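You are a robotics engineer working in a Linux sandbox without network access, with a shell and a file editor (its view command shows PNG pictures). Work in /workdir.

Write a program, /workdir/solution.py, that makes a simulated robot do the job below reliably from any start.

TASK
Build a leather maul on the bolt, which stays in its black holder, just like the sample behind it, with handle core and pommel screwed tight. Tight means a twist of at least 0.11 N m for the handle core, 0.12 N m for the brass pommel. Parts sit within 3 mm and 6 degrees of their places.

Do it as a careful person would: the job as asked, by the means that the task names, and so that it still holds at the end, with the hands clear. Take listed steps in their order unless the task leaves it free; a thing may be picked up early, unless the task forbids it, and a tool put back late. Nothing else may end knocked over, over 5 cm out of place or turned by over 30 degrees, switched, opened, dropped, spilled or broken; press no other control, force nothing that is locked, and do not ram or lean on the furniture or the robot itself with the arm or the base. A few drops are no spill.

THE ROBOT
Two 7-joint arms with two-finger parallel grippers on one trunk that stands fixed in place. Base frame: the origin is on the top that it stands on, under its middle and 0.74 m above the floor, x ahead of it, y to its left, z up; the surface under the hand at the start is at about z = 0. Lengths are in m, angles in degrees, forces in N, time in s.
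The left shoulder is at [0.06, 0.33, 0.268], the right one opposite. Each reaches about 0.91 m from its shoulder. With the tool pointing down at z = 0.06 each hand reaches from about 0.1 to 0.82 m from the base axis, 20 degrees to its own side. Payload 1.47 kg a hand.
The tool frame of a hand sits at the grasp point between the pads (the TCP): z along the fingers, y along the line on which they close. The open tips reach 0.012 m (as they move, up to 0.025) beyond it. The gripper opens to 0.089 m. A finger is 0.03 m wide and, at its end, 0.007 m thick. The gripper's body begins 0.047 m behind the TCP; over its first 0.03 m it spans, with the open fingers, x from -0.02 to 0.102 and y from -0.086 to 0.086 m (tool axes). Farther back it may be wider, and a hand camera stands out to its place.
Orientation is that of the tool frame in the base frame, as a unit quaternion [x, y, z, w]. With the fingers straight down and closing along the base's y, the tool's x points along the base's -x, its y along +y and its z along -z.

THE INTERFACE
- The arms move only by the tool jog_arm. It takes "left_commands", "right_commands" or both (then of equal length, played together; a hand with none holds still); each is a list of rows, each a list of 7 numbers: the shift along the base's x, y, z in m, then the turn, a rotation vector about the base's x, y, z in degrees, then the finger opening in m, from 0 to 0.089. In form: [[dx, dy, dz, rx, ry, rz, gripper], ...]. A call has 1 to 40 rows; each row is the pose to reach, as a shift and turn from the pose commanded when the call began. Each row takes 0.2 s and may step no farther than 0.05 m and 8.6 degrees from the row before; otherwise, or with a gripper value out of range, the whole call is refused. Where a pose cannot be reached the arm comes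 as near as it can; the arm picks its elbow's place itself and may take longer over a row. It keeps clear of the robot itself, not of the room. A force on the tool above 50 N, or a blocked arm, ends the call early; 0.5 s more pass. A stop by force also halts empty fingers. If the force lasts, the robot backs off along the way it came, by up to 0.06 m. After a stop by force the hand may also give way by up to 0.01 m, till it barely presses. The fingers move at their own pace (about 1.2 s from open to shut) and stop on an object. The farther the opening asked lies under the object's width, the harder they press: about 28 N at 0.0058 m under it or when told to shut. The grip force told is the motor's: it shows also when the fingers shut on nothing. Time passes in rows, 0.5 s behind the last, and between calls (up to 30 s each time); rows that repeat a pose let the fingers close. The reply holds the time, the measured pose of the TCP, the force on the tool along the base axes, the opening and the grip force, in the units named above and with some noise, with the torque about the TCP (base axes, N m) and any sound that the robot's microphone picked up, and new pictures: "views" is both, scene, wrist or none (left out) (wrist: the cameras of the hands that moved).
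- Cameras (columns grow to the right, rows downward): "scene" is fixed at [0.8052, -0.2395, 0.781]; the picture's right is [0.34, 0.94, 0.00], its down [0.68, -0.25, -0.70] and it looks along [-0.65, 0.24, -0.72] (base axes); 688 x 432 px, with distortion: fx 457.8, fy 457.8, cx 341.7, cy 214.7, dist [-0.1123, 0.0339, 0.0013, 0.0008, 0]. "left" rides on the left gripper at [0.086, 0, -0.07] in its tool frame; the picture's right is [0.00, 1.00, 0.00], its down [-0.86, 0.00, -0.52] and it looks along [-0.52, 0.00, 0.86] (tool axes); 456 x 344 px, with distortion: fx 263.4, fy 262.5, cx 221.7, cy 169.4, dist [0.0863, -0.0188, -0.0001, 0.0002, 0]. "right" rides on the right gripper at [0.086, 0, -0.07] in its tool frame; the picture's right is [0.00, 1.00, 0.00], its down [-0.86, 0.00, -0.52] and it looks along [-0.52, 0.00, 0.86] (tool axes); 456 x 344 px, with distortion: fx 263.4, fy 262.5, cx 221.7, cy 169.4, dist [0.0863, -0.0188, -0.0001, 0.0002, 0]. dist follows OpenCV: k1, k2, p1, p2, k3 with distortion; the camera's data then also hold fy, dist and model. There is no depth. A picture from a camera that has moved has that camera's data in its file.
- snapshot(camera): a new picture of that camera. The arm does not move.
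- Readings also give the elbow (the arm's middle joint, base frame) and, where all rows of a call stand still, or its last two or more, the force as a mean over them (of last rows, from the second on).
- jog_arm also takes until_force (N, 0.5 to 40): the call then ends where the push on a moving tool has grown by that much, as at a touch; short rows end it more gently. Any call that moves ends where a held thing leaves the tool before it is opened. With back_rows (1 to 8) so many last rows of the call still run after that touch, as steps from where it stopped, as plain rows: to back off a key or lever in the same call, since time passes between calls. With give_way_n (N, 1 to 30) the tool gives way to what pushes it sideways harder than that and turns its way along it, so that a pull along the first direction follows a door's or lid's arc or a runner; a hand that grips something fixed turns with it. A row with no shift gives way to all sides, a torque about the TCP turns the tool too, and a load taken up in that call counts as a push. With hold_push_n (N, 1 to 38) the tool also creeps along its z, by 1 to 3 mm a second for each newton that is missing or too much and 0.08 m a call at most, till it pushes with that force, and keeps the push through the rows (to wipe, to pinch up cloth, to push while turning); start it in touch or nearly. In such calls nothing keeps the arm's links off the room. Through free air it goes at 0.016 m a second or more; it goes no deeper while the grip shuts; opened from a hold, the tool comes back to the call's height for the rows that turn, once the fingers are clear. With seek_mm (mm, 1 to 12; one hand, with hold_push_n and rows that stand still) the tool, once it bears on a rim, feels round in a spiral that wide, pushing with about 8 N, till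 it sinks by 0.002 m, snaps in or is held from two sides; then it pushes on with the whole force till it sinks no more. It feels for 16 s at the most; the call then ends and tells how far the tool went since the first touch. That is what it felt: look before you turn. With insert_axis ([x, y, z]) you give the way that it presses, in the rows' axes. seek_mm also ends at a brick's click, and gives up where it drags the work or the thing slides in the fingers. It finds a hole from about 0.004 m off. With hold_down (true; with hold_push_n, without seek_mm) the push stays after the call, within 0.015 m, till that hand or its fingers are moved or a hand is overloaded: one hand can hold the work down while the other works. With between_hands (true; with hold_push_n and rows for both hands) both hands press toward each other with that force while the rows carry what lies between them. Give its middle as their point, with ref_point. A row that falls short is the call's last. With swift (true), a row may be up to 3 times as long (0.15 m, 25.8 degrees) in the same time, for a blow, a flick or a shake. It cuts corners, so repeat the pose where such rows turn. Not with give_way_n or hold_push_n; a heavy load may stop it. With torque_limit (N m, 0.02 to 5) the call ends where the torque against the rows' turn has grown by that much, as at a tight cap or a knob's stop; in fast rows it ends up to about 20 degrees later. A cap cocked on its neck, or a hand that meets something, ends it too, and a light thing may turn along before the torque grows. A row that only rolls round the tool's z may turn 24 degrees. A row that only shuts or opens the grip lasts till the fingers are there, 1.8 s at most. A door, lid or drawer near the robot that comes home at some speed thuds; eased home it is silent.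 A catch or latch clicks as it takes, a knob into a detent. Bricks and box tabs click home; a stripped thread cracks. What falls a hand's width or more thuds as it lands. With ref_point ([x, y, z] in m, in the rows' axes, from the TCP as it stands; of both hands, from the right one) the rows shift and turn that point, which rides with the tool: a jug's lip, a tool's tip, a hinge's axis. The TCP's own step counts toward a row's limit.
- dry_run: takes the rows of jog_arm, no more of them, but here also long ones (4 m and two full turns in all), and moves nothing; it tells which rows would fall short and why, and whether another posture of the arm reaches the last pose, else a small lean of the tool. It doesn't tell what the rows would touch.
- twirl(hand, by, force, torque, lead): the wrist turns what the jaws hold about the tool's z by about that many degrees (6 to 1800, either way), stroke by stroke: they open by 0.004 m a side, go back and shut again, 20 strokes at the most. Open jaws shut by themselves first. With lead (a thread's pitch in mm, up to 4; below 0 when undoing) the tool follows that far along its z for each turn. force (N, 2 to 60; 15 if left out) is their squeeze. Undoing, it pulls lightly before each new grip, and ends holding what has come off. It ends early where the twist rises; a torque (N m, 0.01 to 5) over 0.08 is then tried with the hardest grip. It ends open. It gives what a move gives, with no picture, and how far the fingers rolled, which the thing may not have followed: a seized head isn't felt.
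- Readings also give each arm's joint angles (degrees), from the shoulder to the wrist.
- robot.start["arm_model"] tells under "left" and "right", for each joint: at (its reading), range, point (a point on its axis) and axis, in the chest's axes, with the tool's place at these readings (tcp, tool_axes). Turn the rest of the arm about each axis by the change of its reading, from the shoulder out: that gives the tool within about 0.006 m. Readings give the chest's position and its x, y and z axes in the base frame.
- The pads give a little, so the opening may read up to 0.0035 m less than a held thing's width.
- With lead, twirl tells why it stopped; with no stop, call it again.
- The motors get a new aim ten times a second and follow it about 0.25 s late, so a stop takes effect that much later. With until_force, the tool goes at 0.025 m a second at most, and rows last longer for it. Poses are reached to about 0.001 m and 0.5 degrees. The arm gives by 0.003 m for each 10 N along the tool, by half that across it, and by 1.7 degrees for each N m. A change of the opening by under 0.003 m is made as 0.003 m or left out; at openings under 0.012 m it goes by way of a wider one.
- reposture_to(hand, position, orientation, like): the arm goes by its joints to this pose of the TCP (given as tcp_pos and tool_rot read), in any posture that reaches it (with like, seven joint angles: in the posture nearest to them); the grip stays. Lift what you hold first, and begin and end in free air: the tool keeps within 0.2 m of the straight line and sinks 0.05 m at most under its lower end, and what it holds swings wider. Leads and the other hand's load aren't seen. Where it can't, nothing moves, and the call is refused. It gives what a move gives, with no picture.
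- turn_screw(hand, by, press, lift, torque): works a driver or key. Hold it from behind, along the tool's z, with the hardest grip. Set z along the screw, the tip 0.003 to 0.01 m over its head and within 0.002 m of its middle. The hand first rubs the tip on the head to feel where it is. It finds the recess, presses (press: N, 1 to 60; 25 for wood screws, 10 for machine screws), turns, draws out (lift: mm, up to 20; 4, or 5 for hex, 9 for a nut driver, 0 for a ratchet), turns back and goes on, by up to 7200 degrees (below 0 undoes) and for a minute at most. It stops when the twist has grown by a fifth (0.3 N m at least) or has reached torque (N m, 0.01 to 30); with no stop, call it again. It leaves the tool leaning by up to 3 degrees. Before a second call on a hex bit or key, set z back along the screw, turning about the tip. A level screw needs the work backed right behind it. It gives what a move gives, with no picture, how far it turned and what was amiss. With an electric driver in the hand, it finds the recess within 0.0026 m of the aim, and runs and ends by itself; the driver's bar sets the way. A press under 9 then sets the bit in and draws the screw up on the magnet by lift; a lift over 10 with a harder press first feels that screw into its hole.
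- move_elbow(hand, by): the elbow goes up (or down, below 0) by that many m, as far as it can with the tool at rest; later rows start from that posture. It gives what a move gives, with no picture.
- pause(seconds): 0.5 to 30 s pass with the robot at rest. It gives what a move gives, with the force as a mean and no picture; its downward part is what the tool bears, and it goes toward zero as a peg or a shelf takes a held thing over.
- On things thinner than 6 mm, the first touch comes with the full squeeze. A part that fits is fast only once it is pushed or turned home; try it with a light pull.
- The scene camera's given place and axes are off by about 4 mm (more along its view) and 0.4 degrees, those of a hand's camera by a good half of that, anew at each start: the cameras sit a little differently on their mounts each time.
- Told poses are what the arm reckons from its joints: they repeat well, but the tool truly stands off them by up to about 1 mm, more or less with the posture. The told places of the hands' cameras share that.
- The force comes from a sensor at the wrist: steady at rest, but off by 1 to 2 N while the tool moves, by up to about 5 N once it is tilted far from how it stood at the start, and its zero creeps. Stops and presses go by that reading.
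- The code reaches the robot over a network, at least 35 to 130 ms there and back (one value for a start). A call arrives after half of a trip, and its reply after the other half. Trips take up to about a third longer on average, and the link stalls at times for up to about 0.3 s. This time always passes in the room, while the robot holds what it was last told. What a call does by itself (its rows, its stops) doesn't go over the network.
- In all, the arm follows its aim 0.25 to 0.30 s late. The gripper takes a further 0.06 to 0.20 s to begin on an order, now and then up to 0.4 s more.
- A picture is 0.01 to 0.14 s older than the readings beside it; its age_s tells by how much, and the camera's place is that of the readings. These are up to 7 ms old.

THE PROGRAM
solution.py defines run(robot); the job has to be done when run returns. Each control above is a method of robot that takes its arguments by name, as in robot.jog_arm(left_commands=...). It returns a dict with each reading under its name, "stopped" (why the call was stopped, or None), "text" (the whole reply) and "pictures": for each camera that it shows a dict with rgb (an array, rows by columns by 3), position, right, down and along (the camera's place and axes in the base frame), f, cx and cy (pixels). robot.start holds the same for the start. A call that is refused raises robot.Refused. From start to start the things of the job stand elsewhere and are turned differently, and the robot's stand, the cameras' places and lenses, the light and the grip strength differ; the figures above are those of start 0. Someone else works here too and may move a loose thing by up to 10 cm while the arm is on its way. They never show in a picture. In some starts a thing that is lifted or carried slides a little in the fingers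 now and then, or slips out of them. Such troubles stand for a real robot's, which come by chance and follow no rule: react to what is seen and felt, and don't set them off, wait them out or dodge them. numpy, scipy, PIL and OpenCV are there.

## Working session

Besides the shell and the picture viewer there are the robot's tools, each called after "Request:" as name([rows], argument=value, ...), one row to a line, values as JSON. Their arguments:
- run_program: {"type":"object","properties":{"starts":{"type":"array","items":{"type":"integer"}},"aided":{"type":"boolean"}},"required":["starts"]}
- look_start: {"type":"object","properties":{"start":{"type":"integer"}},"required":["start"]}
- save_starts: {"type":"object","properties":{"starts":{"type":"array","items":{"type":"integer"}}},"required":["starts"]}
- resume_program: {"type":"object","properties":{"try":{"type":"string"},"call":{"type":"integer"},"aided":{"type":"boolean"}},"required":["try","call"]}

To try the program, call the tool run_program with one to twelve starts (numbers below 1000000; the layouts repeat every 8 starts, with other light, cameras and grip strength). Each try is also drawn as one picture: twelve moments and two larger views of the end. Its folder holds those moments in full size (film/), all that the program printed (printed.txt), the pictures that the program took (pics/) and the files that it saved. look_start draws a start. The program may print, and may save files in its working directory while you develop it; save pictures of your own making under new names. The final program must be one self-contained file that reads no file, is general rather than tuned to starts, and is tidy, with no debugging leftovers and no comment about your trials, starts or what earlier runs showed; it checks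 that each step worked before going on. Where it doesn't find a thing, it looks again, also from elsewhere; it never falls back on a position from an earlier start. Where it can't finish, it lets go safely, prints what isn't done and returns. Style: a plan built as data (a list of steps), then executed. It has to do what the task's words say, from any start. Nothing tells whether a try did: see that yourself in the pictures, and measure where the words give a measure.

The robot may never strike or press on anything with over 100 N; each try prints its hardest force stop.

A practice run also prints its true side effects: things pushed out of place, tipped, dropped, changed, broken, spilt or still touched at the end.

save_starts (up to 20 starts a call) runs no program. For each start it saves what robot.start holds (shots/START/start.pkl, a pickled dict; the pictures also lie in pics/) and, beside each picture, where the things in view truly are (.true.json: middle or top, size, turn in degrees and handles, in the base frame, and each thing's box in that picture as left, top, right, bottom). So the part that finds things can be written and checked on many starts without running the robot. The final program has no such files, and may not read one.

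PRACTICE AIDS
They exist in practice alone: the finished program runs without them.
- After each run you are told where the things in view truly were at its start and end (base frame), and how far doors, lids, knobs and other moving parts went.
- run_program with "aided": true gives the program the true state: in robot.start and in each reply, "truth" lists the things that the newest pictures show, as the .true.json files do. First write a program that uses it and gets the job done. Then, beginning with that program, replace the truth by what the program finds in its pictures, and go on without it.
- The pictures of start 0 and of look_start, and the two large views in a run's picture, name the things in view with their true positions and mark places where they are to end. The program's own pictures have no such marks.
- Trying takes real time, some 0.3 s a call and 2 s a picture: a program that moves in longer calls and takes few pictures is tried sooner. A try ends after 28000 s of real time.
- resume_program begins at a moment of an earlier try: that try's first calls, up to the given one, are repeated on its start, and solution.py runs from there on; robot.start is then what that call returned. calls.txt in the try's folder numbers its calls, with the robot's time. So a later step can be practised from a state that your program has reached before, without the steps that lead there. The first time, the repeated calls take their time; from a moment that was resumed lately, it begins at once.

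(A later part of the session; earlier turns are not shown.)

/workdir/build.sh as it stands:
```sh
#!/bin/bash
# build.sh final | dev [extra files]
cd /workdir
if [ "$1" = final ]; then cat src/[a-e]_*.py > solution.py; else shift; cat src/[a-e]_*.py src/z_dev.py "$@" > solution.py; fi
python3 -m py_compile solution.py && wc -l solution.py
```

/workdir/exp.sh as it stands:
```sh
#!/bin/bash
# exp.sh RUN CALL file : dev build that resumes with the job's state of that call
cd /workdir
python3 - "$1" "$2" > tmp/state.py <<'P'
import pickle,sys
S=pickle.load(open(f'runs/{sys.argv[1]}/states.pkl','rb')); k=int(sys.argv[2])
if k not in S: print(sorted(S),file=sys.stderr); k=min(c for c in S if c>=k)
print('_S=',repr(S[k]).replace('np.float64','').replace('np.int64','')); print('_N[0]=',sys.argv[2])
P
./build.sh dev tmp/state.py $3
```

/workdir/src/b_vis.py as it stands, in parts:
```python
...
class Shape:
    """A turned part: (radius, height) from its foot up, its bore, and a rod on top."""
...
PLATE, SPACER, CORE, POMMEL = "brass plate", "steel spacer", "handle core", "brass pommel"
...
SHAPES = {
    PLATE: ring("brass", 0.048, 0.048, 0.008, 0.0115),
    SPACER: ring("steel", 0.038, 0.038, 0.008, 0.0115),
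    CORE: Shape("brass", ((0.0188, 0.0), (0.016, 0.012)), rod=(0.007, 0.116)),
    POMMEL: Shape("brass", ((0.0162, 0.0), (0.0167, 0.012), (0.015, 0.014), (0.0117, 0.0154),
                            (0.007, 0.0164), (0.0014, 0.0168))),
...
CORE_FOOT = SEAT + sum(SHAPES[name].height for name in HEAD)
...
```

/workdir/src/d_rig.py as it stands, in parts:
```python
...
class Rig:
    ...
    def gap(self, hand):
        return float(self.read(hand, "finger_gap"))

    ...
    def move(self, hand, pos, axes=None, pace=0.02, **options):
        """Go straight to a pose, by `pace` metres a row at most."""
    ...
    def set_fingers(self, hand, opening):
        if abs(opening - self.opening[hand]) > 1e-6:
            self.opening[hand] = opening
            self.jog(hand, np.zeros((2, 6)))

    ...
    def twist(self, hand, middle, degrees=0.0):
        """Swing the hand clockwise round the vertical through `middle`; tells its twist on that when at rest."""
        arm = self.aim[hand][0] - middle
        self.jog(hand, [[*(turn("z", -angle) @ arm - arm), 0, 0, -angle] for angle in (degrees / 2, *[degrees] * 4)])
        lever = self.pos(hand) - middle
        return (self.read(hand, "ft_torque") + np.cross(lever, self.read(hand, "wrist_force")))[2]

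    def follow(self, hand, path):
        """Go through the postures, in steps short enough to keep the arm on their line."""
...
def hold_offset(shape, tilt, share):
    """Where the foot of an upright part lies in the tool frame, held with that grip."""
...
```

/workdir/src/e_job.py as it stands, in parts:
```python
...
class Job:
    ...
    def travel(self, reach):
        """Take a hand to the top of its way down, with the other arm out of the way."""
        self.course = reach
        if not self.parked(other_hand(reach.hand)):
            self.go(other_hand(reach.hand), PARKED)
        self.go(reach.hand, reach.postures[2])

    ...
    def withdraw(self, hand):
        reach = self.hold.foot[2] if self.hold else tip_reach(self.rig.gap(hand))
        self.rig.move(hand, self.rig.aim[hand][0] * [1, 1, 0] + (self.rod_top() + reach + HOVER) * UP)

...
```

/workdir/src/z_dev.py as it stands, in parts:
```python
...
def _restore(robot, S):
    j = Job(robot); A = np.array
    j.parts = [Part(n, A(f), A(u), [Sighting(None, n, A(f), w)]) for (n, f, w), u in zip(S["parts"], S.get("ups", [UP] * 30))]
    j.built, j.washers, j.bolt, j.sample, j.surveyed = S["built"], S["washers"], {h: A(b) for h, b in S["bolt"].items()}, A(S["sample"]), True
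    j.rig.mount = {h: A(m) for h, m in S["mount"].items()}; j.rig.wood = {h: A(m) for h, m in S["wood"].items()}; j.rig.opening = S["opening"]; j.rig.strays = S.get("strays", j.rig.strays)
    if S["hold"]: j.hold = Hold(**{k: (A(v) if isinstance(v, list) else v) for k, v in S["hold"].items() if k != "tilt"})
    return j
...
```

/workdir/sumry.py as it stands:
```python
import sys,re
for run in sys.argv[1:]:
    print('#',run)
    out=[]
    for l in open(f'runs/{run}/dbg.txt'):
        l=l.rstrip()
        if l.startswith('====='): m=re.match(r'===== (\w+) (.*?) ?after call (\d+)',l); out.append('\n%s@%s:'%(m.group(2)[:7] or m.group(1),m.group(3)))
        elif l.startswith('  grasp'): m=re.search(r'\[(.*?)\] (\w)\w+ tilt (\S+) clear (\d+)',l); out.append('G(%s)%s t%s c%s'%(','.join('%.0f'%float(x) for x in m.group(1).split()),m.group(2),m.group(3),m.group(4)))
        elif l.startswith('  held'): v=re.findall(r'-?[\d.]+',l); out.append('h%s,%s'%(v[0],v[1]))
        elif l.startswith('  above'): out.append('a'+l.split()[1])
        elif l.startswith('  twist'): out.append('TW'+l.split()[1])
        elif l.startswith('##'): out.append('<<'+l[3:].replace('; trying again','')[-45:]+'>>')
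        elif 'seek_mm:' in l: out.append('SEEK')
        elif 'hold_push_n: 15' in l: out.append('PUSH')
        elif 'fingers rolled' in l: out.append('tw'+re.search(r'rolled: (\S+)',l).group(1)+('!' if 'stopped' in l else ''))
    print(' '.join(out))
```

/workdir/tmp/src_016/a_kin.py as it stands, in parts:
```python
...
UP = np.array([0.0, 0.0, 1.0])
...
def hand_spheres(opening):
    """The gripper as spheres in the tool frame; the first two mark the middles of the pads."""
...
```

Request:
resume_program(try="016_start17", call=285)

```text
start 17: the program ran to its end; ended at 650 s after 47 calls; force stops 0; side effects: none; picture: runs/022_start17/film.png
truly, at the start (base frame, m): wide brass plate middle [0.148, -0.208, 0.004], turned 121.0 degrees; largest rawhide disc middle [0.416, -0.108, 0.007], turned 85.0 degrees; large rawhide disc middle [0.249, -0.116, 0.007], turned 92.0 degrees; middling rawhide disc middle [0.016, -0.236, 0.007], turned 126.0 degrees; small rawhide disc middle [0.385, -0.025, 0.007], turned 69.0 degrees; smallest rawhide disc middle [0.332, -0.097, 0.007], turned 97.0 degrees; steel spacer middle [0.395, -0.204, 0.004], turned 112.0 degrees; leather washer middle [0.222, 0.265, 0.005], turned 88.0 degrees; leather washer middle [0.302, 0.054, 0.005], turned 122.0 degrees; leather washer middle [0.093, 0.093, 0.005], turned 70.0 degrees; leather washer middle [0.372, 0.289, 0.005], turned 65.0 degrees; leather washer middle [0.261, 0.128, 0.005], turned 85.0 degrees; leather washer middle [0.174, 0.196, 0.005], turned 95.0 degrees; leather washer middle [0.34, 0.124, 0.005], turned 61.0 degrees; leather washer middle [0.292, 0.318, 0.005], turned 88.0 degrees; leather washer middle [0.32, 0.219, 0.005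], turned 68.0 degrees
truly, at the end (base frame, m): largest rawhide disc middle [0.225, 0.0, 0.037], turned 73.0 degrees; large rawhide disc middle [0.225, 0.0, 0.051], turned 97.0 degrees; middling rawhide disc middle [0.225, 0.0, 0.065], turned 158.0 degrees; small rawhide disc middle [0.225, 0.0, 0.079], turned 51.0 degrees; smallest rawhide disc middle [0.225, 0.0, 0.093], turned 89.0 degrees; steel spacer middle [0.225, 0.0, 0.104], turned 104.0 degrees; leather washer middle [0.225, 0.0, 0.125], turned 70.0 degrees; leather washer middle [0.302, 0.054, 0.005], turned 122.0 degrees; leather washer middle [0.093, 0.093, 0.005], turned 70.0 degrees; leather washer middle [0.372, 0.289, 0.005], turned 65.0 degrees; leather washer middle [0.261, 0.128, 0.005], turned 85.0 degrees; leather washer middle [0.174, 0.196, 0.005], turned 95.0 degrees; leather washer middle [0.34, 0.124, 0.005], turned 61.0 degrees; leather washer middle [0.292, 0.318, 0.005], turned 88.0 degrees; leather washer middle [0.32, 0.219, 0.005], turned 68.0 degrees; leather washer middle [0.109, -0.003, 0.005], turned 65.0 degrees
```

```bash
cd /workdir && cat runs/022_start17/dbg.txt | grep -v snap | cut -c1-150 | head -48; python3 sumry.py 022_start17
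```

```text
286 568.3 jog_a l [226.7  -0.6 203.2] [ 86 -19 -21 139  -7  59 -34] F [ 0.4 -0.4 -0.1] T [ 70  60 -10] g 26.0/0 {n: 2, d: [0.0, 0.0, 0.0, 0.0, 0.0, 0.
287 570.2 jog_a l [226.7  -0.5 303.9] [ 84 -22 -18 125  -6  76 -34] F [ 0.7 -0.1  0.1] T [30 90  0] g 26.0/0 {n: 6, d: [0.0, 0.0, 100.7, 0.0, 0.0, 0.0
===== tighten handle core 0.11 after call 287 real 234
288 571.9 jog_a r [ 467.5 -565.5  391.2] [  88    0 -118   90    0   90    0] F [ 0.4  0.2 -0.1] T [-40  60  10] g 68.1/0 {n: 2, d: [0.0, 0.0, 0.0, 0.
289 574.2 repos l [397.5  95.8 380.3] [ 84 -20 -42 106  -9  86 -24] F [ 0.2 -0.1  0.2] T [  0  50 -10] g 26.0/0 {dq: 4} 
290 575.6 repos l [505.  292.3 427.1] [ 90 -18 -72  88 -13  96 -13] F [ 0.7  0.1 -0.3] T [-10 110 -10] g 26.0/0 {dq: 2} 
291 577.8 repos l [494.3 515.2 467.6] [  97  -18 -100   69  -19  107    0] F [ 0.5 -0.5 -0.3] T [ 60  80 -10] g 26.0/0 {dq: 0} 
292 579.2 repos l [467.7 564.7 391.6] [  88    0 -118   90    0   90    0] F [ 0.3 -0.1 -0.2] T [20 50  0] g 26.0/0 {dq: 7} 
293 581.1 repos r [ 539.  -267.7  335.9] [ 112   -5 -102   98   -5   82  -46] F [0.5 0.3 0.1] T [-50  50 -10] g 68.1/0 {dq: 8} 
294 583.7 repos r [403.5  17.1 287.4] [148 -11 -97 105 -11  74 -92] F [ 0.5  0.4 -0.3] T [-70  60   0] g 68.1/0 {dq: 5} 
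295 585.4 repos r [334.7   6.8 229.6] [147 -45 -95 108  -5  82 -93] F [ 0.8  0.3 -0.2] T [-60  50  90] g 68.1/0 {dq: 1} 
296 587.7 repos r [278.6 -14.4 264. ] [144 -80 -90 110   0  91 -94] F [ 0.4  0.3 -0.6] T [-30 -10 120] g 68.1/0 {dq: 0} 
297 588.9 repos r [279.2 -14.3 136.4] [ 149  -77 -108  109   -2   87 -111] F [ 0.7  0.7 -0.4] T [-40 -30 180] g 68.1/0 {dq: 2} 
298 592.0 jog_a r [236.2  -3.2 128.7] [ 148  -77 -108  118   -3   79 -110] F [ 0.8  0.3 -0.5] T [-30 -10 140] g 68.1/0 {until_force: 6, n: 12, d: [-42
299 593.6 jog_a r [236.3  -3.1 128.9] [ 148  -77 -108  118   -3   79 -110] F [ 0.8  0.4 -0.3] T [-40 -40 140] g 68.1/0 {n: 5, d: [0.0, 0.0, 0.0, 0.0, 
  twist 147
300 595.5 jog_a r [236.3  -3.1 128.8] [ 148  -77 -108  118   -3   79 -110] F [ 0.8  0.2 -0.5] T [-40 -10 170] g 35.9/22 {n: 2, d: [0.0, 0.0, 0.0, 0.0,
301 597.2 jog_a r [236.2  -3.7 129. ] [ 145  -77 -108  120   -2   76 -110] F [0.8 0.7 0.9] T [-60 -40 250] g 35.6/21 {n: 5, d: [-0.2, -0.6, 0.0, 0.0, 
  twist 261
302 598.8 jog_a r [235.5  -4.  129.6] [ 143  -76 -108  123   -1   73 -110] F [0.3 0.1 3.2] T [-40  10 240] g 35.6/22 {n: 5, d: [-0.2, -0.6, 0.0, 0.0, 
  twist 242
303 600.5 jog_a r [235.1  -4.5 129.9] [ 141  -76 -107  126   -1   70 -110] F [0.7 0.6 3.3] T [-40  40 290] g 35.1/22 {n: 5, d: [-0.2, -0.6, 0.0, 0.0, 
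  twist 299
304 602.1 jog_a r [234.8  -5.  130.4] [ 138  -75 -107  129    0   67 -110] F [-0.6  0.1  3.9] T [-60  50 220] g 34.8/23 {n: 5, d: [-0.3, -0.6, 0.0, 0.
  twist 218
305 603.8 jog_a r [234.   -5.4 130.5] [ 136  -75 -107  132    0   64 -110] F [-0.7  2.1  5.8] T [ 50  20 210] g 34.3/22 {n: 5, d: [-0.3, -0.6, 0.0, 0.
  twist 226
306 605.4 jog_a r [233.5  -5.9 130.7] [ 133  -75 -107  134    1   60 -110] F [-0.5  2.1  5.6] T [ 10  30 270] g 34.1/22 {n: 5, d: [-0.3, -0.5, 0.0, 0.
  twist 285
307 607.1 jog_a r [233.2  -6.2 130.9] [ 131  -75 -106  137    1   57 -110] F [-0.8  2.5  5. ] T [110  60 270] g 33.5/22 {n: 5, d: [-0.4, -0.5, 0.0, 0.
  twist 286
308 609.2 jog_a r [233.1  -6.  130.9] [ 131  -75 -106  137    1   57 -110] F [ 0.6  0.3 -0.3] T [-30 -20 150] g 67.1/0 {n: 2, d: [0.0, 0.0, 0.0, 0.0, 
309 610.8 jog_a r [233.1  -6.  130.9] [ 131  -75 -106  137    1   57 -110] F [ 0.4  0.5 -0.5] T [-30 -10 160] g 67.1/0 {n: 5, d: [0.0, 0.0, 0.0, 0.0, 
  twist 167
310 612.9 jog_a r [234.4  -7.3 263.7] [123 -72 -86 138  10  62 -98] F [ 0.6  0.9 -0.4] T [-50 -20 200] g 67.1/0 {n: 7, d: [0.0, 0.0, 135.0, 0.0, 0.0, 
===== thread black washer after call 310 real 323
  grasp black washer [222.  265.5] right tilt 0 clear 20 [  75   43    0   90    0   47 -115]
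311 615.9 jog_a r [234.5  -7.2 263.4] [123 -72 -86 138  10  62 -98] F [ 0.7  0.8 -0.4] T [-40 -20 200] g 43.9/0 {n: 2, d: [0.0, 0.0, 0.0, 0.0, 0.0, 0.
312 617.7 repos r [308.6 -31.5 217.6] [116 -44 -76 134  -4  61 -99] F [ 0.7  0.7 -0.2] T [-110   40  110] g 43.9/0 {dq: 0} 
313 619.1 repos r [378.3 -57.3 195.7] [ 106  -16  -62  130  -17   59 -100] F [ 0.4  0.4 -0.2] T [-80  50   0] g 43.9/0 {dq: 2} 
314 620.6 repos r [350.8 112.2 256.7] [  89    7  -29  107  -10   62 -106] F [ 0.3  0.6 -0.3] T [-90  50 -10] g 43.9/0 {dq: 3} 
315 622.9 repos r [222.  265.6 161.4] [  73   32    2   84   -2   64 -114] F [ 0.5  0.1 -0.3] T [-30  70  10] g 43.9/0 {dq: 2} 
317 624.3 repos r [222.2 265.1  66.3] [  72   39    3   90   -3   52 -114] F [ 0.4  0.3 -0.2] T [-50  50  10] g 43.9/0 {dq: 3} 
319 625.8 jog_a r [222.8 264.6  50.4] [  72   40    4   90   -3   50 -113] F [ 0.6  0.3 -0.2] T [-60  80  10] g 43.9/0 {until_force: 6, n: 1, d: [-0.2
320 628.8 jog_a r [222.2 265.5  27.4] [  72   42    4   90   -4   47 -113] F [0.6 0.2 0. ] T [-40  80  10] g 43.9/0 {until_force: 6, n: 8, d: [0.0, 0.
321 630.9 jog_a r [222.1 265.4  27. ] [  72   42    4   90   -4   47 -113] F [0.5 0.2 0. ] T [-30  70   0] g 31.2/21 {n: 2, d: [0.0, 0.0, 0.0, 0.0, 0.
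  held [-1.  -0.1  0. ]
323 632.5 jog_a r [221.8 265.1  66.9] [  71   38    4   90   -4   52 -113] F [ 0.4  0.3 -0.3] T [-40  40   0] g 31.2/21 {n: 4, d: [0.2, 0.4, 40.0, 0.0
# 022_start17

handle @287: TW147 TW261 TW242 TW299 TW218 TW226 TW285 TW286 TW167 
black w@310: G(222,266)r t0 c20 h-1.,-0.1 h-1.5,0.1 a-0.3 a0.3
```

```bash
cd /workdir && cat > tmp/e1.py <<'E'
def _experiment(robot):
    j = _restore(robot, _S); rig = j.rig; h = "left"
    j.hold = None
    if CORE not in j.built: j.built.append(CORE)
    rig.opening[h] = rig.gap(h)
    rig.set_fingers(h, 0.026)
    j.withdraw(h)
    brass = Shape("brass", SHAPES[CORE].profile); opening = 0.0676
    for h in ("left", "right"):
        foot = j.bolt[h] * [1, 1, 0] + CORE_FOOT * UP
        reach = j.reach(h, foot, hold_offset(brass, 80, 0.7), 80, (0.008, 0.135), hand_spheres(opening), yaws=np.arange(125.0, 240.0, 5.0))
        rig.set_fingers(h, opening); j.travel(reach); rig.follow(h, reach.postures[1:2])
        for down in (0.0025, 0.004):
            rig.move(h, reach.pos + 0.001 * UP, reach.axes, pace=0.004, until_force=6)
            rig.twist(h, foot)
            rig.set_fingers(h, 0.0)
            rig.move(h, rig.aim[h][0] - down * UP)
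            rig.twist(h, foot)
            for k in range(5): rig.twist(h, foot, 3.0)
            rig.move(h, rig.aim[h][0] + down * UP)
            rig.set_fingers(h, opening)
            rig.twist(h, foot)
        rig.move(h, rig.aim[h][0] + 0.135 * UP)
E
./exp.sh 016_start17 285 tmp/e1.py
```

```text
1772 solution.py[43, 54, 56, 81, 102, 120, 140, 147, 166, 208, 226, 244, 264, 295]
```

Request:
resume_program(try="016_start17", call=285)

```text
start 17: the program ran to its end; ended at 682 s after 72 calls; force stops 0; side effects: none; picture: runs/023_start17/film.png
truly, at the start (base frame, m): wide brass plate middle [0.148, -0.208, 0.004], turned 121.0 degrees; largest rawhide disc middle [0.416, -0.108, 0.007], turned 85.0 degrees; large rawhide disc middle [0.249, -0.116, 0.007], turned 92.0 degrees; middling rawhide disc middle [0.016, -0.236, 0.007], turned 126.0 degrees; small rawhide disc middle [0.385, -0.025, 0.007], turned 69.0 degrees; smallest rawhide disc middle [0.332, -0.097, 0.007], turned 97.0 degrees; steel spacer middle [0.395, -0.204, 0.004], turned 112.0 degrees; leather washer middle [0.222, 0.265, 0.005], turned 88.0 degrees; leather washer middle [0.302, 0.054, 0.005], turned 122.0 degrees; leather washer middle [0.093, 0.093, 0.005], turned 70.0 degrees; leather washer middle [0.372, 0.289, 0.005], turned 65.0 degrees; leather washer middle [0.261, 0.128, 0.005], turned 85.0 degrees; leather washer middle [0.174, 0.196, 0.005], turned 95.0 degrees; leather washer middle [0.34, 0.124, 0.005], turned 61.0 degrees; leather washer middle [0.292, 0.318, 0.005], turned 88.0 degrees; leather washer middle [0.32, 0.219, 0.005], turned 68.0 degrees
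truly, at the end (base frame, m): largest rawhide disc middle [0.225, 0.0, 0.037], turned 73.0 degrees; large rawhide disc middle [0.225, 0.0, 0.051], turned 97.0 degrees; middling rawhide disc middle [0.225, 0.0, 0.065], turned 158.0 degrees; small rawhide disc middle [0.225, 0.0, 0.079], turned 51.0 degrees; smallest rawhide disc middle [0.225, 0.0, 0.093], turned 89.0 degrees; steel spacer middle [0.225, 0.0, 0.104], turned 103.0 degrees; leather washer middle [0.222, 0.265, 0.005], turned 88.0 degrees; leather washer middle [0.302, 0.054, 0.005], turned 122.0 degrees; leather washer middle [0.093, 0.093, 0.005], turned 70.0 degrees; leather washer middle [0.372, 0.289, 0.005], turned 65.0 degrees; leather washer middle [0.261, 0.128, 0.005], turned 85.0 degrees; leather washer middle [0.174, 0.196, 0.005], turned 95.0 degrees; leather washer middle [0.34, 0.124, 0.005], turned 61.0 degrees; leather washer middle [0.292, 0.318, 0.005], turned 88.0 degrees; leather washer middle [0.32, 0.219, 0.005], turned 68.0 degrees; leather washer middle [0.109, -0.003, 0.005], turned 65.0 degrees
```

```bash
cd /workdir && cat runs/023_start17/dbg.txt | grep -B1 "^  twist" | grep -v '^--' | sed -E 's/\[[-0-9 ]*\] F/F/; s/\{.*d: \[[^,]*,[^,]*,[^,]*,[^,]*,[^,]*,([^,]*),.*/\1/' | paste - - | cut -c1-150
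```

```text
295 584.4 jog_a l [236.8   2.5 130.1] F [ 0.7  0.3 -0.1] T [-10  50 -20] g 68.1/0  -0.0	  twist -18
298 588.8 jog_a l [236.9   2.5 130. ] F [0.9 1.8 7.6] T [ 20 130 -50] g 35.1/22  -0.0	  twist -31
299 590.5 jog_a l [237.1   2.2 130.1] F [1.3 2.2 7.9] T [ 30 160  40] g 35.1/22  -3.0	  twist 63
300 592.1 jog_a l [237.    1.6 130.1] F [0.9 1.3 7.6] T [ 50 150  40] g 35.1/22  -3.0	  twist 54
301 593.8 jog_a l [236.7   0.8 130.2] F [1.1 2.3 7.3] T [ 40 190  60] g 35.1/22  -3.0	  twist 85
302 595.4 jog_a l [236.5   0.4 130.4] F [-0.8  1.6  7.6] T [ 80 180  70] g 34.8/22  -3.0	  twist 88
303 597.1 jog_a l [235.8  -0.2 130.5] F [-0.8  1.3  7.1] T [ 30 200  90] g 34.3/22  -3.0	  twist 104
306 601.3 jog_a l [237.   -0.5 129.8] F [ 0.3  0.4 -0.3] T [-20  60  30] g 67.6/0  -0.0	  twist 35
308 604.2 jog_a l [237.2   2.8 129.8] F [ 0.8  0.2 -0.4] T [-30  90 -30] g 67.6/0  -0.0	  twist -30
311 608.6 jog_a l [237.2   2.9 129.6] F [1.  2.6 9.9] T [ 90 170  20] g 34.8/22  -0.0	  twist 48
312 610.2 jog_a l [237.3   2.4 129.6] F [0.8 1.9 9.8] T [ 60 220  90] g 34.8/22  -3.0	  twist 111
313 611.9 jog_a l [237.1   1.6 129.6] F [0.7 2.3 9.6] T [ 50 240 130] g 34.8/22  -3.0	  twist 156
314 613.5 jog_a l [237.    0.6 129.6] F [0.6 3.  9.6] T [ 70 210 150] g 34.8/22  -3.0	  twist 185
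315 615.2 jog_a l [236.4   0.1 129.7] F [0.  2.7 9.6] T [ 50 220 160] g 35.1/22  -3.0	  twist 190
316 616.9 jog_a l [236.1  -0.3 129.7] F [-1.3  2.   9.5] T [ 40 190 170] g 35.1/22  -3.0	  twist 191
319 621.3 jog_a l [237.1   0.3 130. ] F [ 0.4 -0.1 -0.1] T [-10  30 -40] g 67.1/0  -0.0	  twist -41
332 643.3 jog_a r [236.6  -3.  129.7] F [ 0.5  0.7 -0.5] T [-30 -10 180] g 68.1/0  -0.0	  twist 190
335 647.7 jog_a r [236.6  -3.  129.6] F [ 0.4 -0.5  4.8] T [-60  20 160] g 34.8/22  -0.0	  twist 155
336 649.4 jog_a r [235.7  -3.7 129.7] F [0.7 0.2 4.6] T [  0 140 320] g 34.3/22  -3.0	  twist 325
337 651.0 jog_a r [235.4  -4.  129.7] F [-0.7  0.1  5.1] T [-70 140 380] g 34.3/22  -3.0	  twist 378
338 652.7 jog_a r [234.6  -4.2 129.8] F [-0.1  0.1  5.1] T [-50 100 420] g 34.3/22  -3.0	  twist 421
339 654.4 jog_a r [233.9  -5.1 129.8] F [-0.4  2.3  4.9] T [ 20  70 380] g 34.8/21  -3.0	  twist 399
340 656.0 jog_a r [233.1  -5.2 130.1] F [-0.4  2.3  7.1] T [ 30  80 380] g 34.8/22  -3.0	  twist 397
343 660.3 jog_a r [234.8  -6.1 130.1] F [ 0.4  0.6 -0.5] T [-30   0 170] g 68.1/0  -0.0	  twist 178
345 663.4 jog_a r [236.1  -3.3 130. ] F [ 0.3  0.4 -0.5] T [-30 -10 130] g 68.1/0  -0.0	  twist 136
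348 667.9 jog_a r [236.2  -3.  129.9] F [ 1.  -0.7  9.6] T [-150  120  160] g 34.8/22  -0.0	  twist 155
349 669.5 jog_a r [235.6  -3.3 129.7] F [ 0.7 -0.2  9.4] T [ 70 140 280] g 34.3/22  -3.0	  twist 280
350 671.2 jog_a r [234.9  -3.7 129.7] F [-0.3 -0.7 10.1] T [-50 200 340] g 34.3/23  -3.0	  twist 332
351 672.9 jog_a r [234.5  -4.5 129.7] F [-0.3  1.7  9.1] T [110 140 360] g 34.3/21  -3.0	  twist 375
352 674.5 jog_a r [233.5  -4.6 130.1] F [-0.4  2.1  9. ] T [ 50 110 390] g 34.3/21  -3.0	  twist 406
353 676.2 jog_a r [232.8  -4.9 129.9] F [-1.5  2.7  9. ] T [ 60 150 430] g 34.8/22  -3.0	  twist 444
356 680.4 jog_a r [235.2  -5.7 130. ] F [ 0.4  0.5 -0.6] T [-30   0 140] g 68.1/0  -0.0	  twist 147
```

```bash
cd /workdir && wc -l src/*.py && cat src/e_job.py
```

```text
  301 src/a_kin.py
  295 src/b_vis.py
  248 src/c_find.py
  275 src/d_rig.py
  535 src/e_job.py
   45 src/x_survey.py
   93 src/z_dev.py
 1792 total


# --------------------------------------------------------------------------------------------
# The job
# --------------------------------------------------------------------------------------------

LOOKOUTS = ((0.44, 0.20, 0.27), (0.28, 0.17, 0.24), (0.20, -0.20, 0.26))   # y to the hand's own side
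SEARCH_POSTS = [(x, y, 0.26) for x in (0.19, 0.33, 0.48) for y in (-0.27, -0.09, 0.09, 0.27)]
UNSEEN_BENCH = [(0.23, 0.0, 0.5, 0.14)]
UNSEEN_SAMPLE = [(0.03, y, 0.065, 0.27) for y in (-0.135, 0.135)]
BEHIND_HOLDER = ((-0.08, 0.20), (-0.30, 0.30))
FREE_BENCH = ((0.15, 0.405), (-0.22, 0.225))
HOVER = 0.045
TRIES = 10
THREAD_ENTRY = {CORE: 0.004, POMMEL: 0.003}   # how deep a part slips over its thread before that bites
SEATED_TWIST, SPARE_TWIST = 0.08, 0.05
FEWEST_TURNS, MOST_TURNS = 2.5, 6.0


class Job:
    """What is known of the bench and of the maul so far, and the steps that work on them."""

    def __init__(self, robot):
        self.rig = Rig(robot)
        self.rng = np.random.default_rng(0)
        self.parts, self.built, self.washers = [], [], []
        self.bolt, self.sample, self.hold = {}, None, None
        self.surveyed = False
        self.course, self.shunned = None, []

    # What stands in the way

    def stack_top(self):
        return SEAT + sum(SHAPES[name].height for name in self.built)

    def rod_top(self):
        return CORE_FOOT + CORE_TOP if CORE in self.built else BOLT_TOP

    def wanted(self, name):
        """How many such parts should still be lying on the bench."""
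        return [*HEAD, CORE, *self.washers, POMMEL].count(name) - self.built.count(name)

    def fixtures(self):
        pillars = [] if self.surveyed else list(UNSEEN_BENCH)
        if self.sample is None:
            pillars += UNSEEN_SAMPLE
        else:
            x, y = self.sample[:2]
            pillars += stand_pillars(self.sample) + [(x, y, 0.030, 0.07), (x, y, 0.024, 0.11), (x, y, 0.018, 0.25)]
            pillars += [(x + 0.040, y + along, 0.007, 0.032) for along in np.linspace(-0.045, 0.045, 10)]
        if self.bolt:
            foot = np.mean(list(self.bolt.values()), axis=0) * [1, 1, 0] + SEAT * UP
            pillars += stand_pillars(foot) + [(*foot[:2], 0.007, self.rod_top())]
            for name in self.built:
                pillars.append(part_pillars(SHAPES[name], foot)[0])
                foot = foot + SHAPES[name].height * UP
        return pillars

    def pillars(self, but=()):
        return self.fixtures() + [pillar for part in self.parts if part not in but
                                  for pillar in part_pillars(part.shape, part.foot, part.up)]

    def hidden(self, view, foot):
        """Whether something tall stands between the camera and the foot."""
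        pillars = self.pillars(but=[part for part in self.parts if part.near(foot)]) + TRUNK_PILLARS
        tall = np.array([pillar for pillar in pillars if pillar[3] > 0.022 and pillar not in UNSEEN_BENCH])
        line = np.linspace(foot + 0.01 * UP, view.pos, 60)
        return pillar_gaps(line, np.full(len(line), 0.002), tall).min() < 0

    # Going about

    def tool_spheres(self, hand):
        spheres = hand_spheres(self.rig.gap(hand))
        return np.vstack([spheres, self.hold.spheres()]) if self.hold and self.hold.hand == hand else spheres

    def go(self, hand, goal):
        space = Space(hand, self.rig.joints(other_hand(hand)), self.pillars())
        path = find_path(space, self.rig.joints(hand), goal, self.tool_spheres(hand), self.rng)
        if path is None:
            raise Blocked(f"no free way was found for the {hand} arm")
        self.rig.follow(hand, path)

    def parked(self, hand):
        return np.linalg.norm(self.rig.pos(hand) - forward(hand, PARKED)[0][0]) < 0.01

    def travel(self, reach):
        """Take a hand to the top of its way down, with the other arm out of the way."""
        self.course = reach
        if not self.parked(other_hand(reach.hand)):
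            self.go(other_hand(reach.hand), PARKED)
        self.go(reach.hand, reach.postures[2])

    def reach(self, hand, place, offset, tilt, lifts, tool_spheres, but=(), roll=None, **options):
        space, now = Space(hand, PARKED, self.pillars(but)), self.rig.joints(hand)
        now[6] = now[6] if roll is None else roll
        return best_reach(space, now, self.shunned, np.asarray(place, float), offset, tilt, lifts, tool_spheres, **options)

    def look_from(self, hand, place, yaw=0.0, tilt=0.0):
        """A picture with the tool at the place, or None if it can't go there."""
        reach = self.reach(hand, place, np.zeros(3), tilt, (0.0, 0.0), self.tool_spheres(hand),
                           yaws=[yaw], enough=0.03)
        if reach is None:
            return None
        self.travel(reach)
        return self.rig.look(hand)

    # Finding things

    def survey(self):
        sightings = [sighting for hand in HANDS for sighting in self.survey_with(hand)]
        self.parts = [part for part in merge(sightings) if part.weight > 0.55]
        self.surveyed = True

    def survey_with(self, hand):
        side = np.array([1.0, -MIRROR[hand][1], 1.0])
        views = [view for place in LOOKOUTS if (view := self.look_from(hand, place * side))]
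        if self.sample is None:
            self.read_sample(hand, views)
        holder = find_holder(views)
        if holder is None:
            raise Mishap("the holder was not seen")
        close = [view for yaw in (80.0, 0.0, -80.0)
                 if (view := self.look_from(hand, holder + [0.02, 0.0, 0.20], yaw))]
        sightings = [s for view in views + close for s in sight_parts(view) if not self.hidden(view, s.foot)]
        rings = [[s for s in part.sightings if s.name == part.name] for part in merge(sightings)
                 if part.shape.bore]
        marks = [[(s.view, s.foot) for s in seen] for seen in rings if len(seen) > 1]
        self.rig.mount[hand] = calibrate(marks)
        top = find_bolt(close, holder).foot
        tips = [(view, fit_outline([view], bolt_outline, top).foot) for view in close]
        marks = [[(s.view, fit_shape([s.view], SHAPES[s.name], s.foot, reaches=(4, 2, 1.5)).foot) for s in seen]
                 for seen in rings if len(seen) > 1]
        self.rig.mount[hand] = calibrate(marks + [tips])
        bolt = find_bolt(close, holder)
        if bolt.score < 0.45:
            raise Mishap("the bolt was not seen")
        self.bolt[hand] = bolt.foot
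        for s in sightings:
            s.view.remount(self.rig.mount[hand])
            s.foot = fit_shape([s.view], SHAPES[s.name], s.foot, reaches=(4, 2, 1.5)).foot
        return sightings

    def read_sample(self, hand, earlier):
        for y in (0.13, -0.13, 0.0, 0.22, -0.22):
            view = self.look_from(hand, (0.24, y, 0.27), tilt=-25.0)
            foot = view and find_maul(view, BEHIND_HOLDER, SAMPLE_GRIP_FOOT)
            if foot is not None:
                self.sample = fit_outline([view, *earlier], grip_outline, foot, (5, 3, 2, 1.5)).foot
                self.washers = read_grip(view, foot)
                return
        raise Mishap("the sample was not seen")

    def refresh(self, view, place, span=0.13):
        """Bring what is known of the parts near a place up to date with a picture."""
        area = [(max(middle - span, low), min(middle + span, high)) for middle, (low, high) in zip(place, BENCH)]
        seen = [s for s in sight_parts(view, area) if not self.hidden(view, s.foot)]
        for part in list(self.parts):
            match = next((s for s in seen if np.linalg.norm(s.foot - part.foot) < 0.008), None)
            if part.fallen:
                seen = [s for s in seen if not part.near(s.foot)]
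            elif match:
                seen.remove(match)
                part.add(match)
            elif not self.hidden(view, part.foot) and bare(view, part.foot):
                self.parts.remove(part)
        for sighting in seen:
            if sighting.score > 0.5:
                self.note(Part(sighting.name, sighting.foot, sightings=[sighting]))

    def note(self, part):
        self.parts = [part] + [other for other in self.parts if not other.near(part.foot)]

    def named(self, name):
        return [part for part in self.parts if part.name == name]

    def search(self, name):
        """Look over the bench for a missing part, which may have fallen over."""
        views, guesses = [], []
        for hand in sorted(HANDS, key=self.parked):
            here = self.rig.pos(hand)
            for post in sorted(SEARCH_POSTS, key=lambda post: np.linalg.norm(post - here)):
                if view := self.look_from(hand, post):
                    views.append(view)
                    self.refresh(view, (0.2, 0.0), 0.5)
                    guesses += sight_fallen(view, name, np.array(self.fixtures() + TRUNK_PILLARS))
                    self.note_fallen(guesses, views)
                    if len(views) > 1 and len(self.named(name)) >= self.wanted(name):
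                        return

    def note_fallen(self, guesses, views):
        """Take the best guess that two pictures bear out better than they do any known part at its place."""
        fits = []
        for guess in guesses:
            showing = [view for view in views if not self.hidden(view, guess.foot)
                       and view.sample(outline(view, guess.shape, guess.foot, guess.up)[0])[1].mean() > 0.8]
            if len(showing) > 1 and (fit := guess.fit(showing)).score > 0.55 and all(
                    part.fit(showing).score < fit.score for part in self.parts if part.near(fit.foot)):
                fits.append(fit)
        if fits:
            best = max(fits, key=lambda fit: fit.score)
            self.note(Part(guesses[0].name, best.foot, best.up))

    def choose(self, name):
        """The parts of that name, or only a fallen one; the bench is searched if one is missing."""
        if len(self.named(name)) < self.wanted(name):
            self.search(name)
        if not self.named(name):
            raise Failed(f"no {name} was found")
        return [part for part in self.named(name) if part.fallen] or self.named(name)

    # Taking parts

    def grasps(self, part):
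        """The ways to take a part, the best first: tilt, the foot's place in the tool frame, yaws, extra cost."""
        if not part.fallen:
            return [(tilt, hold_offset(part.shape, tilt, share), YAWS,
                     0 if (tilt, share) == GRIPS[0] else 30 + 0.5 * abs(tilt) + 40 * abs(share - 0.5))
                    for tilt, share in GRIPS]
        heading = np.degrees(np.arctan2(part.up[1], part.up[0]))
        poses = [(heading + (180 if tilt > 0 else 0), tilt) for tilt in RIGHTING_TILTS]
        return [(tilt, fallen_offset(part, yaw, tilt), YAWS if part.up[2] < -0.9 else [yaw], 0) for yaw, tilt in poses
                if release_tilts(part.shape, standing_tilt(part.up @ tool_axes(yaw, float(tilt))))]

    def best_grasp(self, parts, without=()):
        """The cost of the best grasp, its part and the way to it: upright if there is room for that."""
        options = []
        for grasps in zip(*map(self.grasps, parts)):
            for part, (tilt, offset, yaws, extra) in zip(parts, grasps):
                lifts = (0.03, 0.085) if part.shape.rod and not part.fallen else (0.04, 0.135)
                for hand in HANDS:
                    if reach := self.reach(hand, part.foot, offset, tilt, lifts, hand_spheres(width_of(part.shape) + PLAY),
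                                           but=(part, *without), yaws=yaws):
                        options.append((reach.cost + extra, part, reach))
            if any(reach.clearance >= GOOD_CLEARANCE for _, _, reach in options):
                break
        return min(options, key=lambda option: option[0], default=(np.inf, None, None))

    def plan_grasp(self, parts):
        """One of the parts and the way to it, or a neighbour that is better put aside first."""
        cost, part, reach = self.best_grasp(parts)
        if reach is None or reach.clearance < GOOD_CLEARANCE:
            for neighbour in self.parts:
                near = [p for p in parts if np.linalg.norm(p.foot - neighbour.foot) < neighbour.shape.height + 0.06]
                if near and neighbour not in parts and self.best_grasp(near, [neighbour])[0] < cost - 50:
                    other = self.best_grasp([neighbour])
                    if other[0] < cost:
                        return other[1:]
        if reach is None:
            raise Failed(f"the {parts[0].name} is out of reach")
        return part, reach

    def take(self, part, reach):
        rig, hand, name, planned = self.rig, reach.hand, part.name, part.foot
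        opening = width_of(part.shape) + PLAY
        rig.set_fingers(hand, opening)
        self.travel(reach)
        self.refresh(rig.look(hand), planned)
        space = Space(hand, PARKED, self.pillars(but=[part]))
        if (part not in self.parts or part.name != name or np.linalg.norm(part.foot - planned) > 0.004
                or space.clearance(reach.postures, hand_spheres(opening), bench=False).min()
                < min(reach.clearance, GOOD_CLEARANCE) - 0.003):
            raise Mishap(f"the {name}, or something near it, is not where it was")
        rig.follow(hand, reach.postures[1:2])
        try:
            self.close_on(part, reach)
        finally:
            rig.move(hand, forward(hand, reach.postures[1])[0][0], pace=0.012)
            rig.follow(hand, reach.postures[2:])

    def close_on(self, part, reach):
        rig, hand, shape = self.rig, reach.hand, part.shape
        fit = part.fit([rig.look(hand)], reaches=(6, 4, 2, 1.5))
        if fit.score < 0.35 or np.linalg.norm(fit.foot - part.foot) > 0.005:
            self.parts.remove(part)
            raise Blocked(f"the {part.name} is no longer where it was")
        part.foot = fit.foot
        pos = fit.foot - reach.axes @ reach.offset
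        if rig.move(hand, pos + reach.back(0.024), reach.axes, until_force=6) or rig.move(
                hand, pos, reach.axes, pace=0.003, until_force=6):
            raise Blocked(f"the fingers met something beside the {part.name}")
        if np.linalg.norm(rig.pos(hand) - pos) > 0.002:
            raise Blocked(f"the hand fell short of the {part.name}")
        rig.set_fingers(hand, width_of(shape) - SQUEEZE)
        if not self.between_fingers(hand, shape):
            rig.set_fingers(hand, width_of(shape) + PLAY)
            raise Mishap(f"the fingers did not close on the {part.name}")
        self.parts.remove(part)
        view = rig.look(hand)
        foot, up = np.array([fit.foot - view.tcp, fit.up]) @ view.tool_axes * [1, 0, 1]
        self.hold = Hold(hand, part.name, foot, unit(up))
        self.hold.seen = None if part.fallen else self.see_held(view)

    def between_fingers(self, hand, shape):
        return -0.0055 < self.rig.gap(hand) - width_of(shape) < 0.0015

    def see_held(self, view):
        """Where the picture shows the held part's foot, in the tool frame."""
        pos, axes = view.tcp, view.tool_axes
        fit = fit_shape([view], self.hold.shape, pos + axes @ self.hold.foot, reaches=(12, 8, 5, 3, 2, 1.5))
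        return axes.T @ (fit.foot - pos)

    def check_hold(self):
        hold = self.hold
        if hold and not self.between_fingers(hold.hand, hold.shape):
            self.let_go()
            raise Mishap(f"the {hold.name} has slipped out of the fingers")

    def let_go(self):
        hold, self.hold = self.hold, None
        self.rig.set_fingers(hold.hand, width_of(hold.shape) + PLAY)

    def free_spot(self):
        """The way to a place on the bench where the held part can be let go."""
        hold = self.hold
        spots = bench_grid(0.0, 0.01, FREE_BENCH).reshape(-1, 3)
        pillars = np.array(self.pillars() + TRUNK_PILLARS)
        room = pillar_gaps(spots, np.full(len(spots), hold.shape.radius), pillars)
        room = np.minimum((room - 0.05 * (pillars[:, 3] > 0.05)).min(axis=1), 0.06)
        merit = room - 0.05 * np.linalg.norm(spots - self.rig.pos(hold.hand), axis=1)
        for tilt in release_tilts(hold.shape, standing_tilt(hold.up)):
            for spot in spots[np.argsort(-merit)[:200:10]]:
                reach = self.reach(hold.hand, spot + hold.foot_height(tilt) * UP, hold.foot, tilt,
                                   (0.02 + 0.02 * np.cos(np.radians(tilt)), 0.135), hand_spheres(width_of(hold.shape) + PLAY))
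                if reach and reach.clearance >= GOOD_CLEARANCE / 2:
                    return spot, reach
        raise Failed(f"there is no room to put the {hold.name} down")

    def set_down(self):
        """Put the held part on the bench, as nearly upright as the hand can turn it."""
        rig, hold = self.rig, self.hold
        spot, reach = self.free_spot()
        self.travel(reach)
        rig.follow(hold.hand, reach.postures[1:2])
        self.check_hold()
        if not rig.move(hold.hand, reach.pos + 0.015 * UP, reach.axes, until_force=5):
            rig.move(hold.hand, reach.pos - 0.001 * UP, pace=0.0015, until_force=3)
        self.let_go()
        if reach.tilt == standing_tilt(hold.up):
            self.note(Part(hold.name, spot))
        rig.move(hold.hand, forward(hold.hand, reach.postures[1])[0][0])
        rig.follow(hold.hand, reach.postures[2:])

    def fetch(self, name):
        """End with the named part held upright, straight below the hand."""
        self.check_hold()
        for _ in range(TRIES):
            if self.hold and not (self.hold.name == name and self.hold.true):
                self.set_down()
            if self.hold:
                return
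            self.take(*self.plan_grasp(self.choose(name)))
            self.check_hold()
        raise Failed(f"the {name} could not be taken upright")

    # Building

    def over_rod(self, name, roll=None):
        """Bring the named part above the rod; tells the tool's place for a foot at z = 0."""
        self.fetch(name)
        rig, hold = self.rig, self.hold
        place = self.bolt[hold.hand] * [1, 1, 0] + (self.rod_top() + HOVER) * UP
        reach = self.reach(hold.hand, place, hold.foot, 0, (0.0, 0.0), self.tool_spheres(hold.hand), roll=roll)
        if reach is None:
            raise Failed("the bolt is out of reach")
        self.travel(reach)
        self.check_hold()
        if np.linalg.norm(self.see_held(rig.look(hold.hand)) - hold.seen) > 0.001:
            hold.seen = None
            raise Mishap(f"the {name} has slid in the fingers")
        base = reach.pos - place[2] * UP
        rig.move(hold.hand, base + (self.rod_top() + 0.012) * UP, reach.axes)
        return base[2]

    def lower(self, hand, height, pace, force):
        """Go straight down, to the height or to a touch; tells how far above the height that is."""
        self.rig.move(hand, self.rig.aim[hand][0] * [1, 1, 0] + height * UP, pace=pace, until_force=force)
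        return self.rig.pos(hand)[2] - height

    def withdraw(self, hand):
        reach = self.hold.foot[2] if self.hold else tip_reach(self.rig.gap(hand))
        self.rig.move(hand, self.rig.aim[hand][0] * [1, 1, 0] + (self.rod_top() + reach + HOVER) * UP)

    def enter(self, hand, height):
        """Go down to the height, feeling for the hole if the held part meets the rod's end."""
        for _ in range(2):
            short = self.lower(hand, height, 0.0015, 4)
            self.check_hold()
            if short < 0.0015:
                return
            self.rig.jog(hand, np.zeros((3, 6)), hold_push_n=8, seek_mm=4)
            if self.rig.pos(hand)[2] < height + 0.0015:
                return
        self.hold.seen = None
        raise Mishap(f"the {self.hold.name} did not go over the rod")

    def thread(self, name):
        """Slide a part down the rod: onto the stack, or as far as the palm allows."""
        level = self.over_rod(name)
        hand, shape = self.hold.hand, self.hold.shape
        shoulder = CORE_FOOT + SHAPES[CORE].rod[1] if CORE in self.built else BOLT_TOP
        lowest = max(level + self.stack_top() - 0.001, self.rod_top() - PALM_DEPTH + 0.005)
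        try:
            self.enter(hand, max(level + shoulder - 0.006, lowest + 0.002))
            if self.lower(hand, lowest, 0.004, 8) > 0.004 and self.between_fingers(hand, shape):
                self.rig.jog(hand, np.zeros((10, 6)), hold_push_n=15)
                if self.rig.pos(hand)[2] > lowest + 0.004:
                    self.hold.seen = None
                    raise Mishap(f"the {name} did not go down to its place")
            self.let_go()
            self.built.append(name)
        finally:
            self.withdraw(hand)

    def thread_band(self, band):
        self.thread(self.washers[band])

    def screw(self, name):
        """Set a part on its thread and run it down to its seat."""
        self.fetch(name)
        rig, hand = self.rig, self.hold.hand
        level = self.over_rod(name, roll=-110 * MIRROR[hand][1])
        try:
            self.enter(hand, level + self.rod_top() - THREAD_ENTRY[name])
            turned = stroke = 200
            rig.jog(hand, rolls(turned, 10), hold_push_n=5, torque_limit=0.1)
            while stroke > 90 and turned < 360 * MOST_TURNS:
                stroke = rig.twirl(hand, 480, SEATED_TWIST)
                turned += stroke
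            if not FEWEST_TURNS < turned / 360 < MOST_TURNS:
                self.unscrew(turned)
                raise Mishap(f"the thread of the {name} did not take")
            self.let_go()
            self.built.append(name)
        finally:
            self.withdraw(hand)

    def tighten(self, name, needed):
        """Twist the topmost part by its brass; for the core from the side, as the fingers slip on its thin rod."""
        rig, brass = self.rig, Shape("brass", SHAPES[name].profile)
        opening = width_of(brass) + 2.5 * PLAY
        tilt, share, yaws = (80, 0.7, np.arange(125.0, 240.0, 5.0)) if SHAPES[name].rod else (0, 0.5, YAWS)
        feet = {hand: top * [1, 1, 0] + (self.stack_top() - brass.height) * UP for hand, top in self.bolt.items()}
        reaches = [self.reach(hand, foot, hold_offset(brass, tilt, share), tilt, (0.045 * np.cos(np.radians(tilt)), 0.135),
                              hand_spheres(opening), yaws=yaws) for hand, foot in feet.items()]
        reach = min(filter(None, reaches), key=lambda reach: reach.cost, default=None)
        if reach is None:
            raise Failed(f"the {name} is out of reach")
        hand, foot = reach.hand, feet[reach.hand]
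        rig.set_fingers(hand, opening)
        self.travel(reach)
        rig.follow(hand, reach.postures[1:2])
        try:
            if rig.move(hand, reach.pos, reach.axes, pace=0.004, until_force=6):
                raise Blocked(f"the fingers met something beside the {name}")
            twists = [rig.twist(hand, foot)]
            rig.set_fingers(hand, 0.0)
            if not self.between_fingers(hand, brass):
                raise Mishap(f"the fingers did not close on the {name}")
            while len(twists) < 8 and max(twists) - twists[0] < needed + SPARE_TWIST:
                twists.append(rig.twist(hand, foot, 3.0))
        finally:
            rig.set_fingers(hand, opening)
            slack = rig.twist(hand, foot)
            rig.move(hand, rig.aim[hand][0] + 0.135 * UP)
        twist = np.max(twists - np.linspace(twists[0], slack, len(twists)))
        if twist < needed + SPARE_TWIST / 2:
            raise Mishap(f"the {name} took a twist of only {twist:.2f} N m")

    def unscrew(self, turned):
        """Take the part off its thread again, to be set down and gripped afresh."""
        rig, hold = self.rig, self.hold
        rig.twirl(hold.hand, -min(turned + 360, 1800), 0.3)
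        rig.set_fingers(hold.hand, width_of(hold.shape) - SQUEEZE)
        hold.seen = None
        if rig.move(hold.hand, rig.pos(hold.hand) + 0.008 * UP, pace=0.001, until_force=5):
            self.let_go()
            raise Failed(f"the {hold.name} is stuck on its thread")

    def inspect(self):
        """Look at the finished maul from the side."""
        for hand in sorted(HANDS, key=self.parked):
            x, y, _ = self.bolt[hand]
            view = self.look_from(hand, (x + 0.20, y, 0.27), tilt=-25.0)
            foot = view and find_maul(view, ((x - 0.01, x + 0.01), (y - 0.01, y + 0.01)), GRIP_FOOT)
            if foot is not None and read_grip(view, np.array([x, y, GRIP_FOOT])) == self.washers:
                return
        raise Failed("the maul does not look like the sample")

    # Keeping on

    def attempt(self, action, *arguments):
        """Do a step, trying again after each mishap."""
        self.shunned = []
        for remaining in reversed(range(TRIES)):
            try:
                return action(self, *arguments)
            except Mishap as mishap:
                if not remaining:
                    raise
                print(f"{mishap}; trying again")
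                if isinstance(mishap, Blocked) and self.course:
                    self.shunned.append(self.course)

    def empty_hands(self):
        self.check_hold()
        if self.hold:
            self.set_down()


PLAN = [
    ("find the bolt, the sample and the parts", Job.survey),
    *[(f"put on the {name}", Job.thread, name) for name in HEAD],
    (f"screw on the {CORE}", Job.screw, CORE),
    (f"tighten the {CORE}", Job.tighten, CORE, 0.11),
    *[(f"put on washer {band + 1}", Job.thread_band, band) for band in range(BANDS)],
    (f"screw on the {POMMEL}", Job.screw, POMMEL),
    (f"tighten the {POMMEL}", Job.tighten, POMMEL, 0.12),
    ("compare the maul with the sample", Job.inspect),
]


def run(robot):
    job = Job(robot)
    for index, (_, *step) in enumerate(PLAN):
        try:
            job.attempt(*step)
        except Failed as failure:
            print(f"Stopped because {failure}. Not done: {'; '.join(words for words, *_ in PLAN[index:])}.")
            break
    else:
        print("The maul is built.")
    try:
        job.attempt(Job.empty_hands)
    except Failed as failure:
        print(f"A part is still held, because {failure}.")
```

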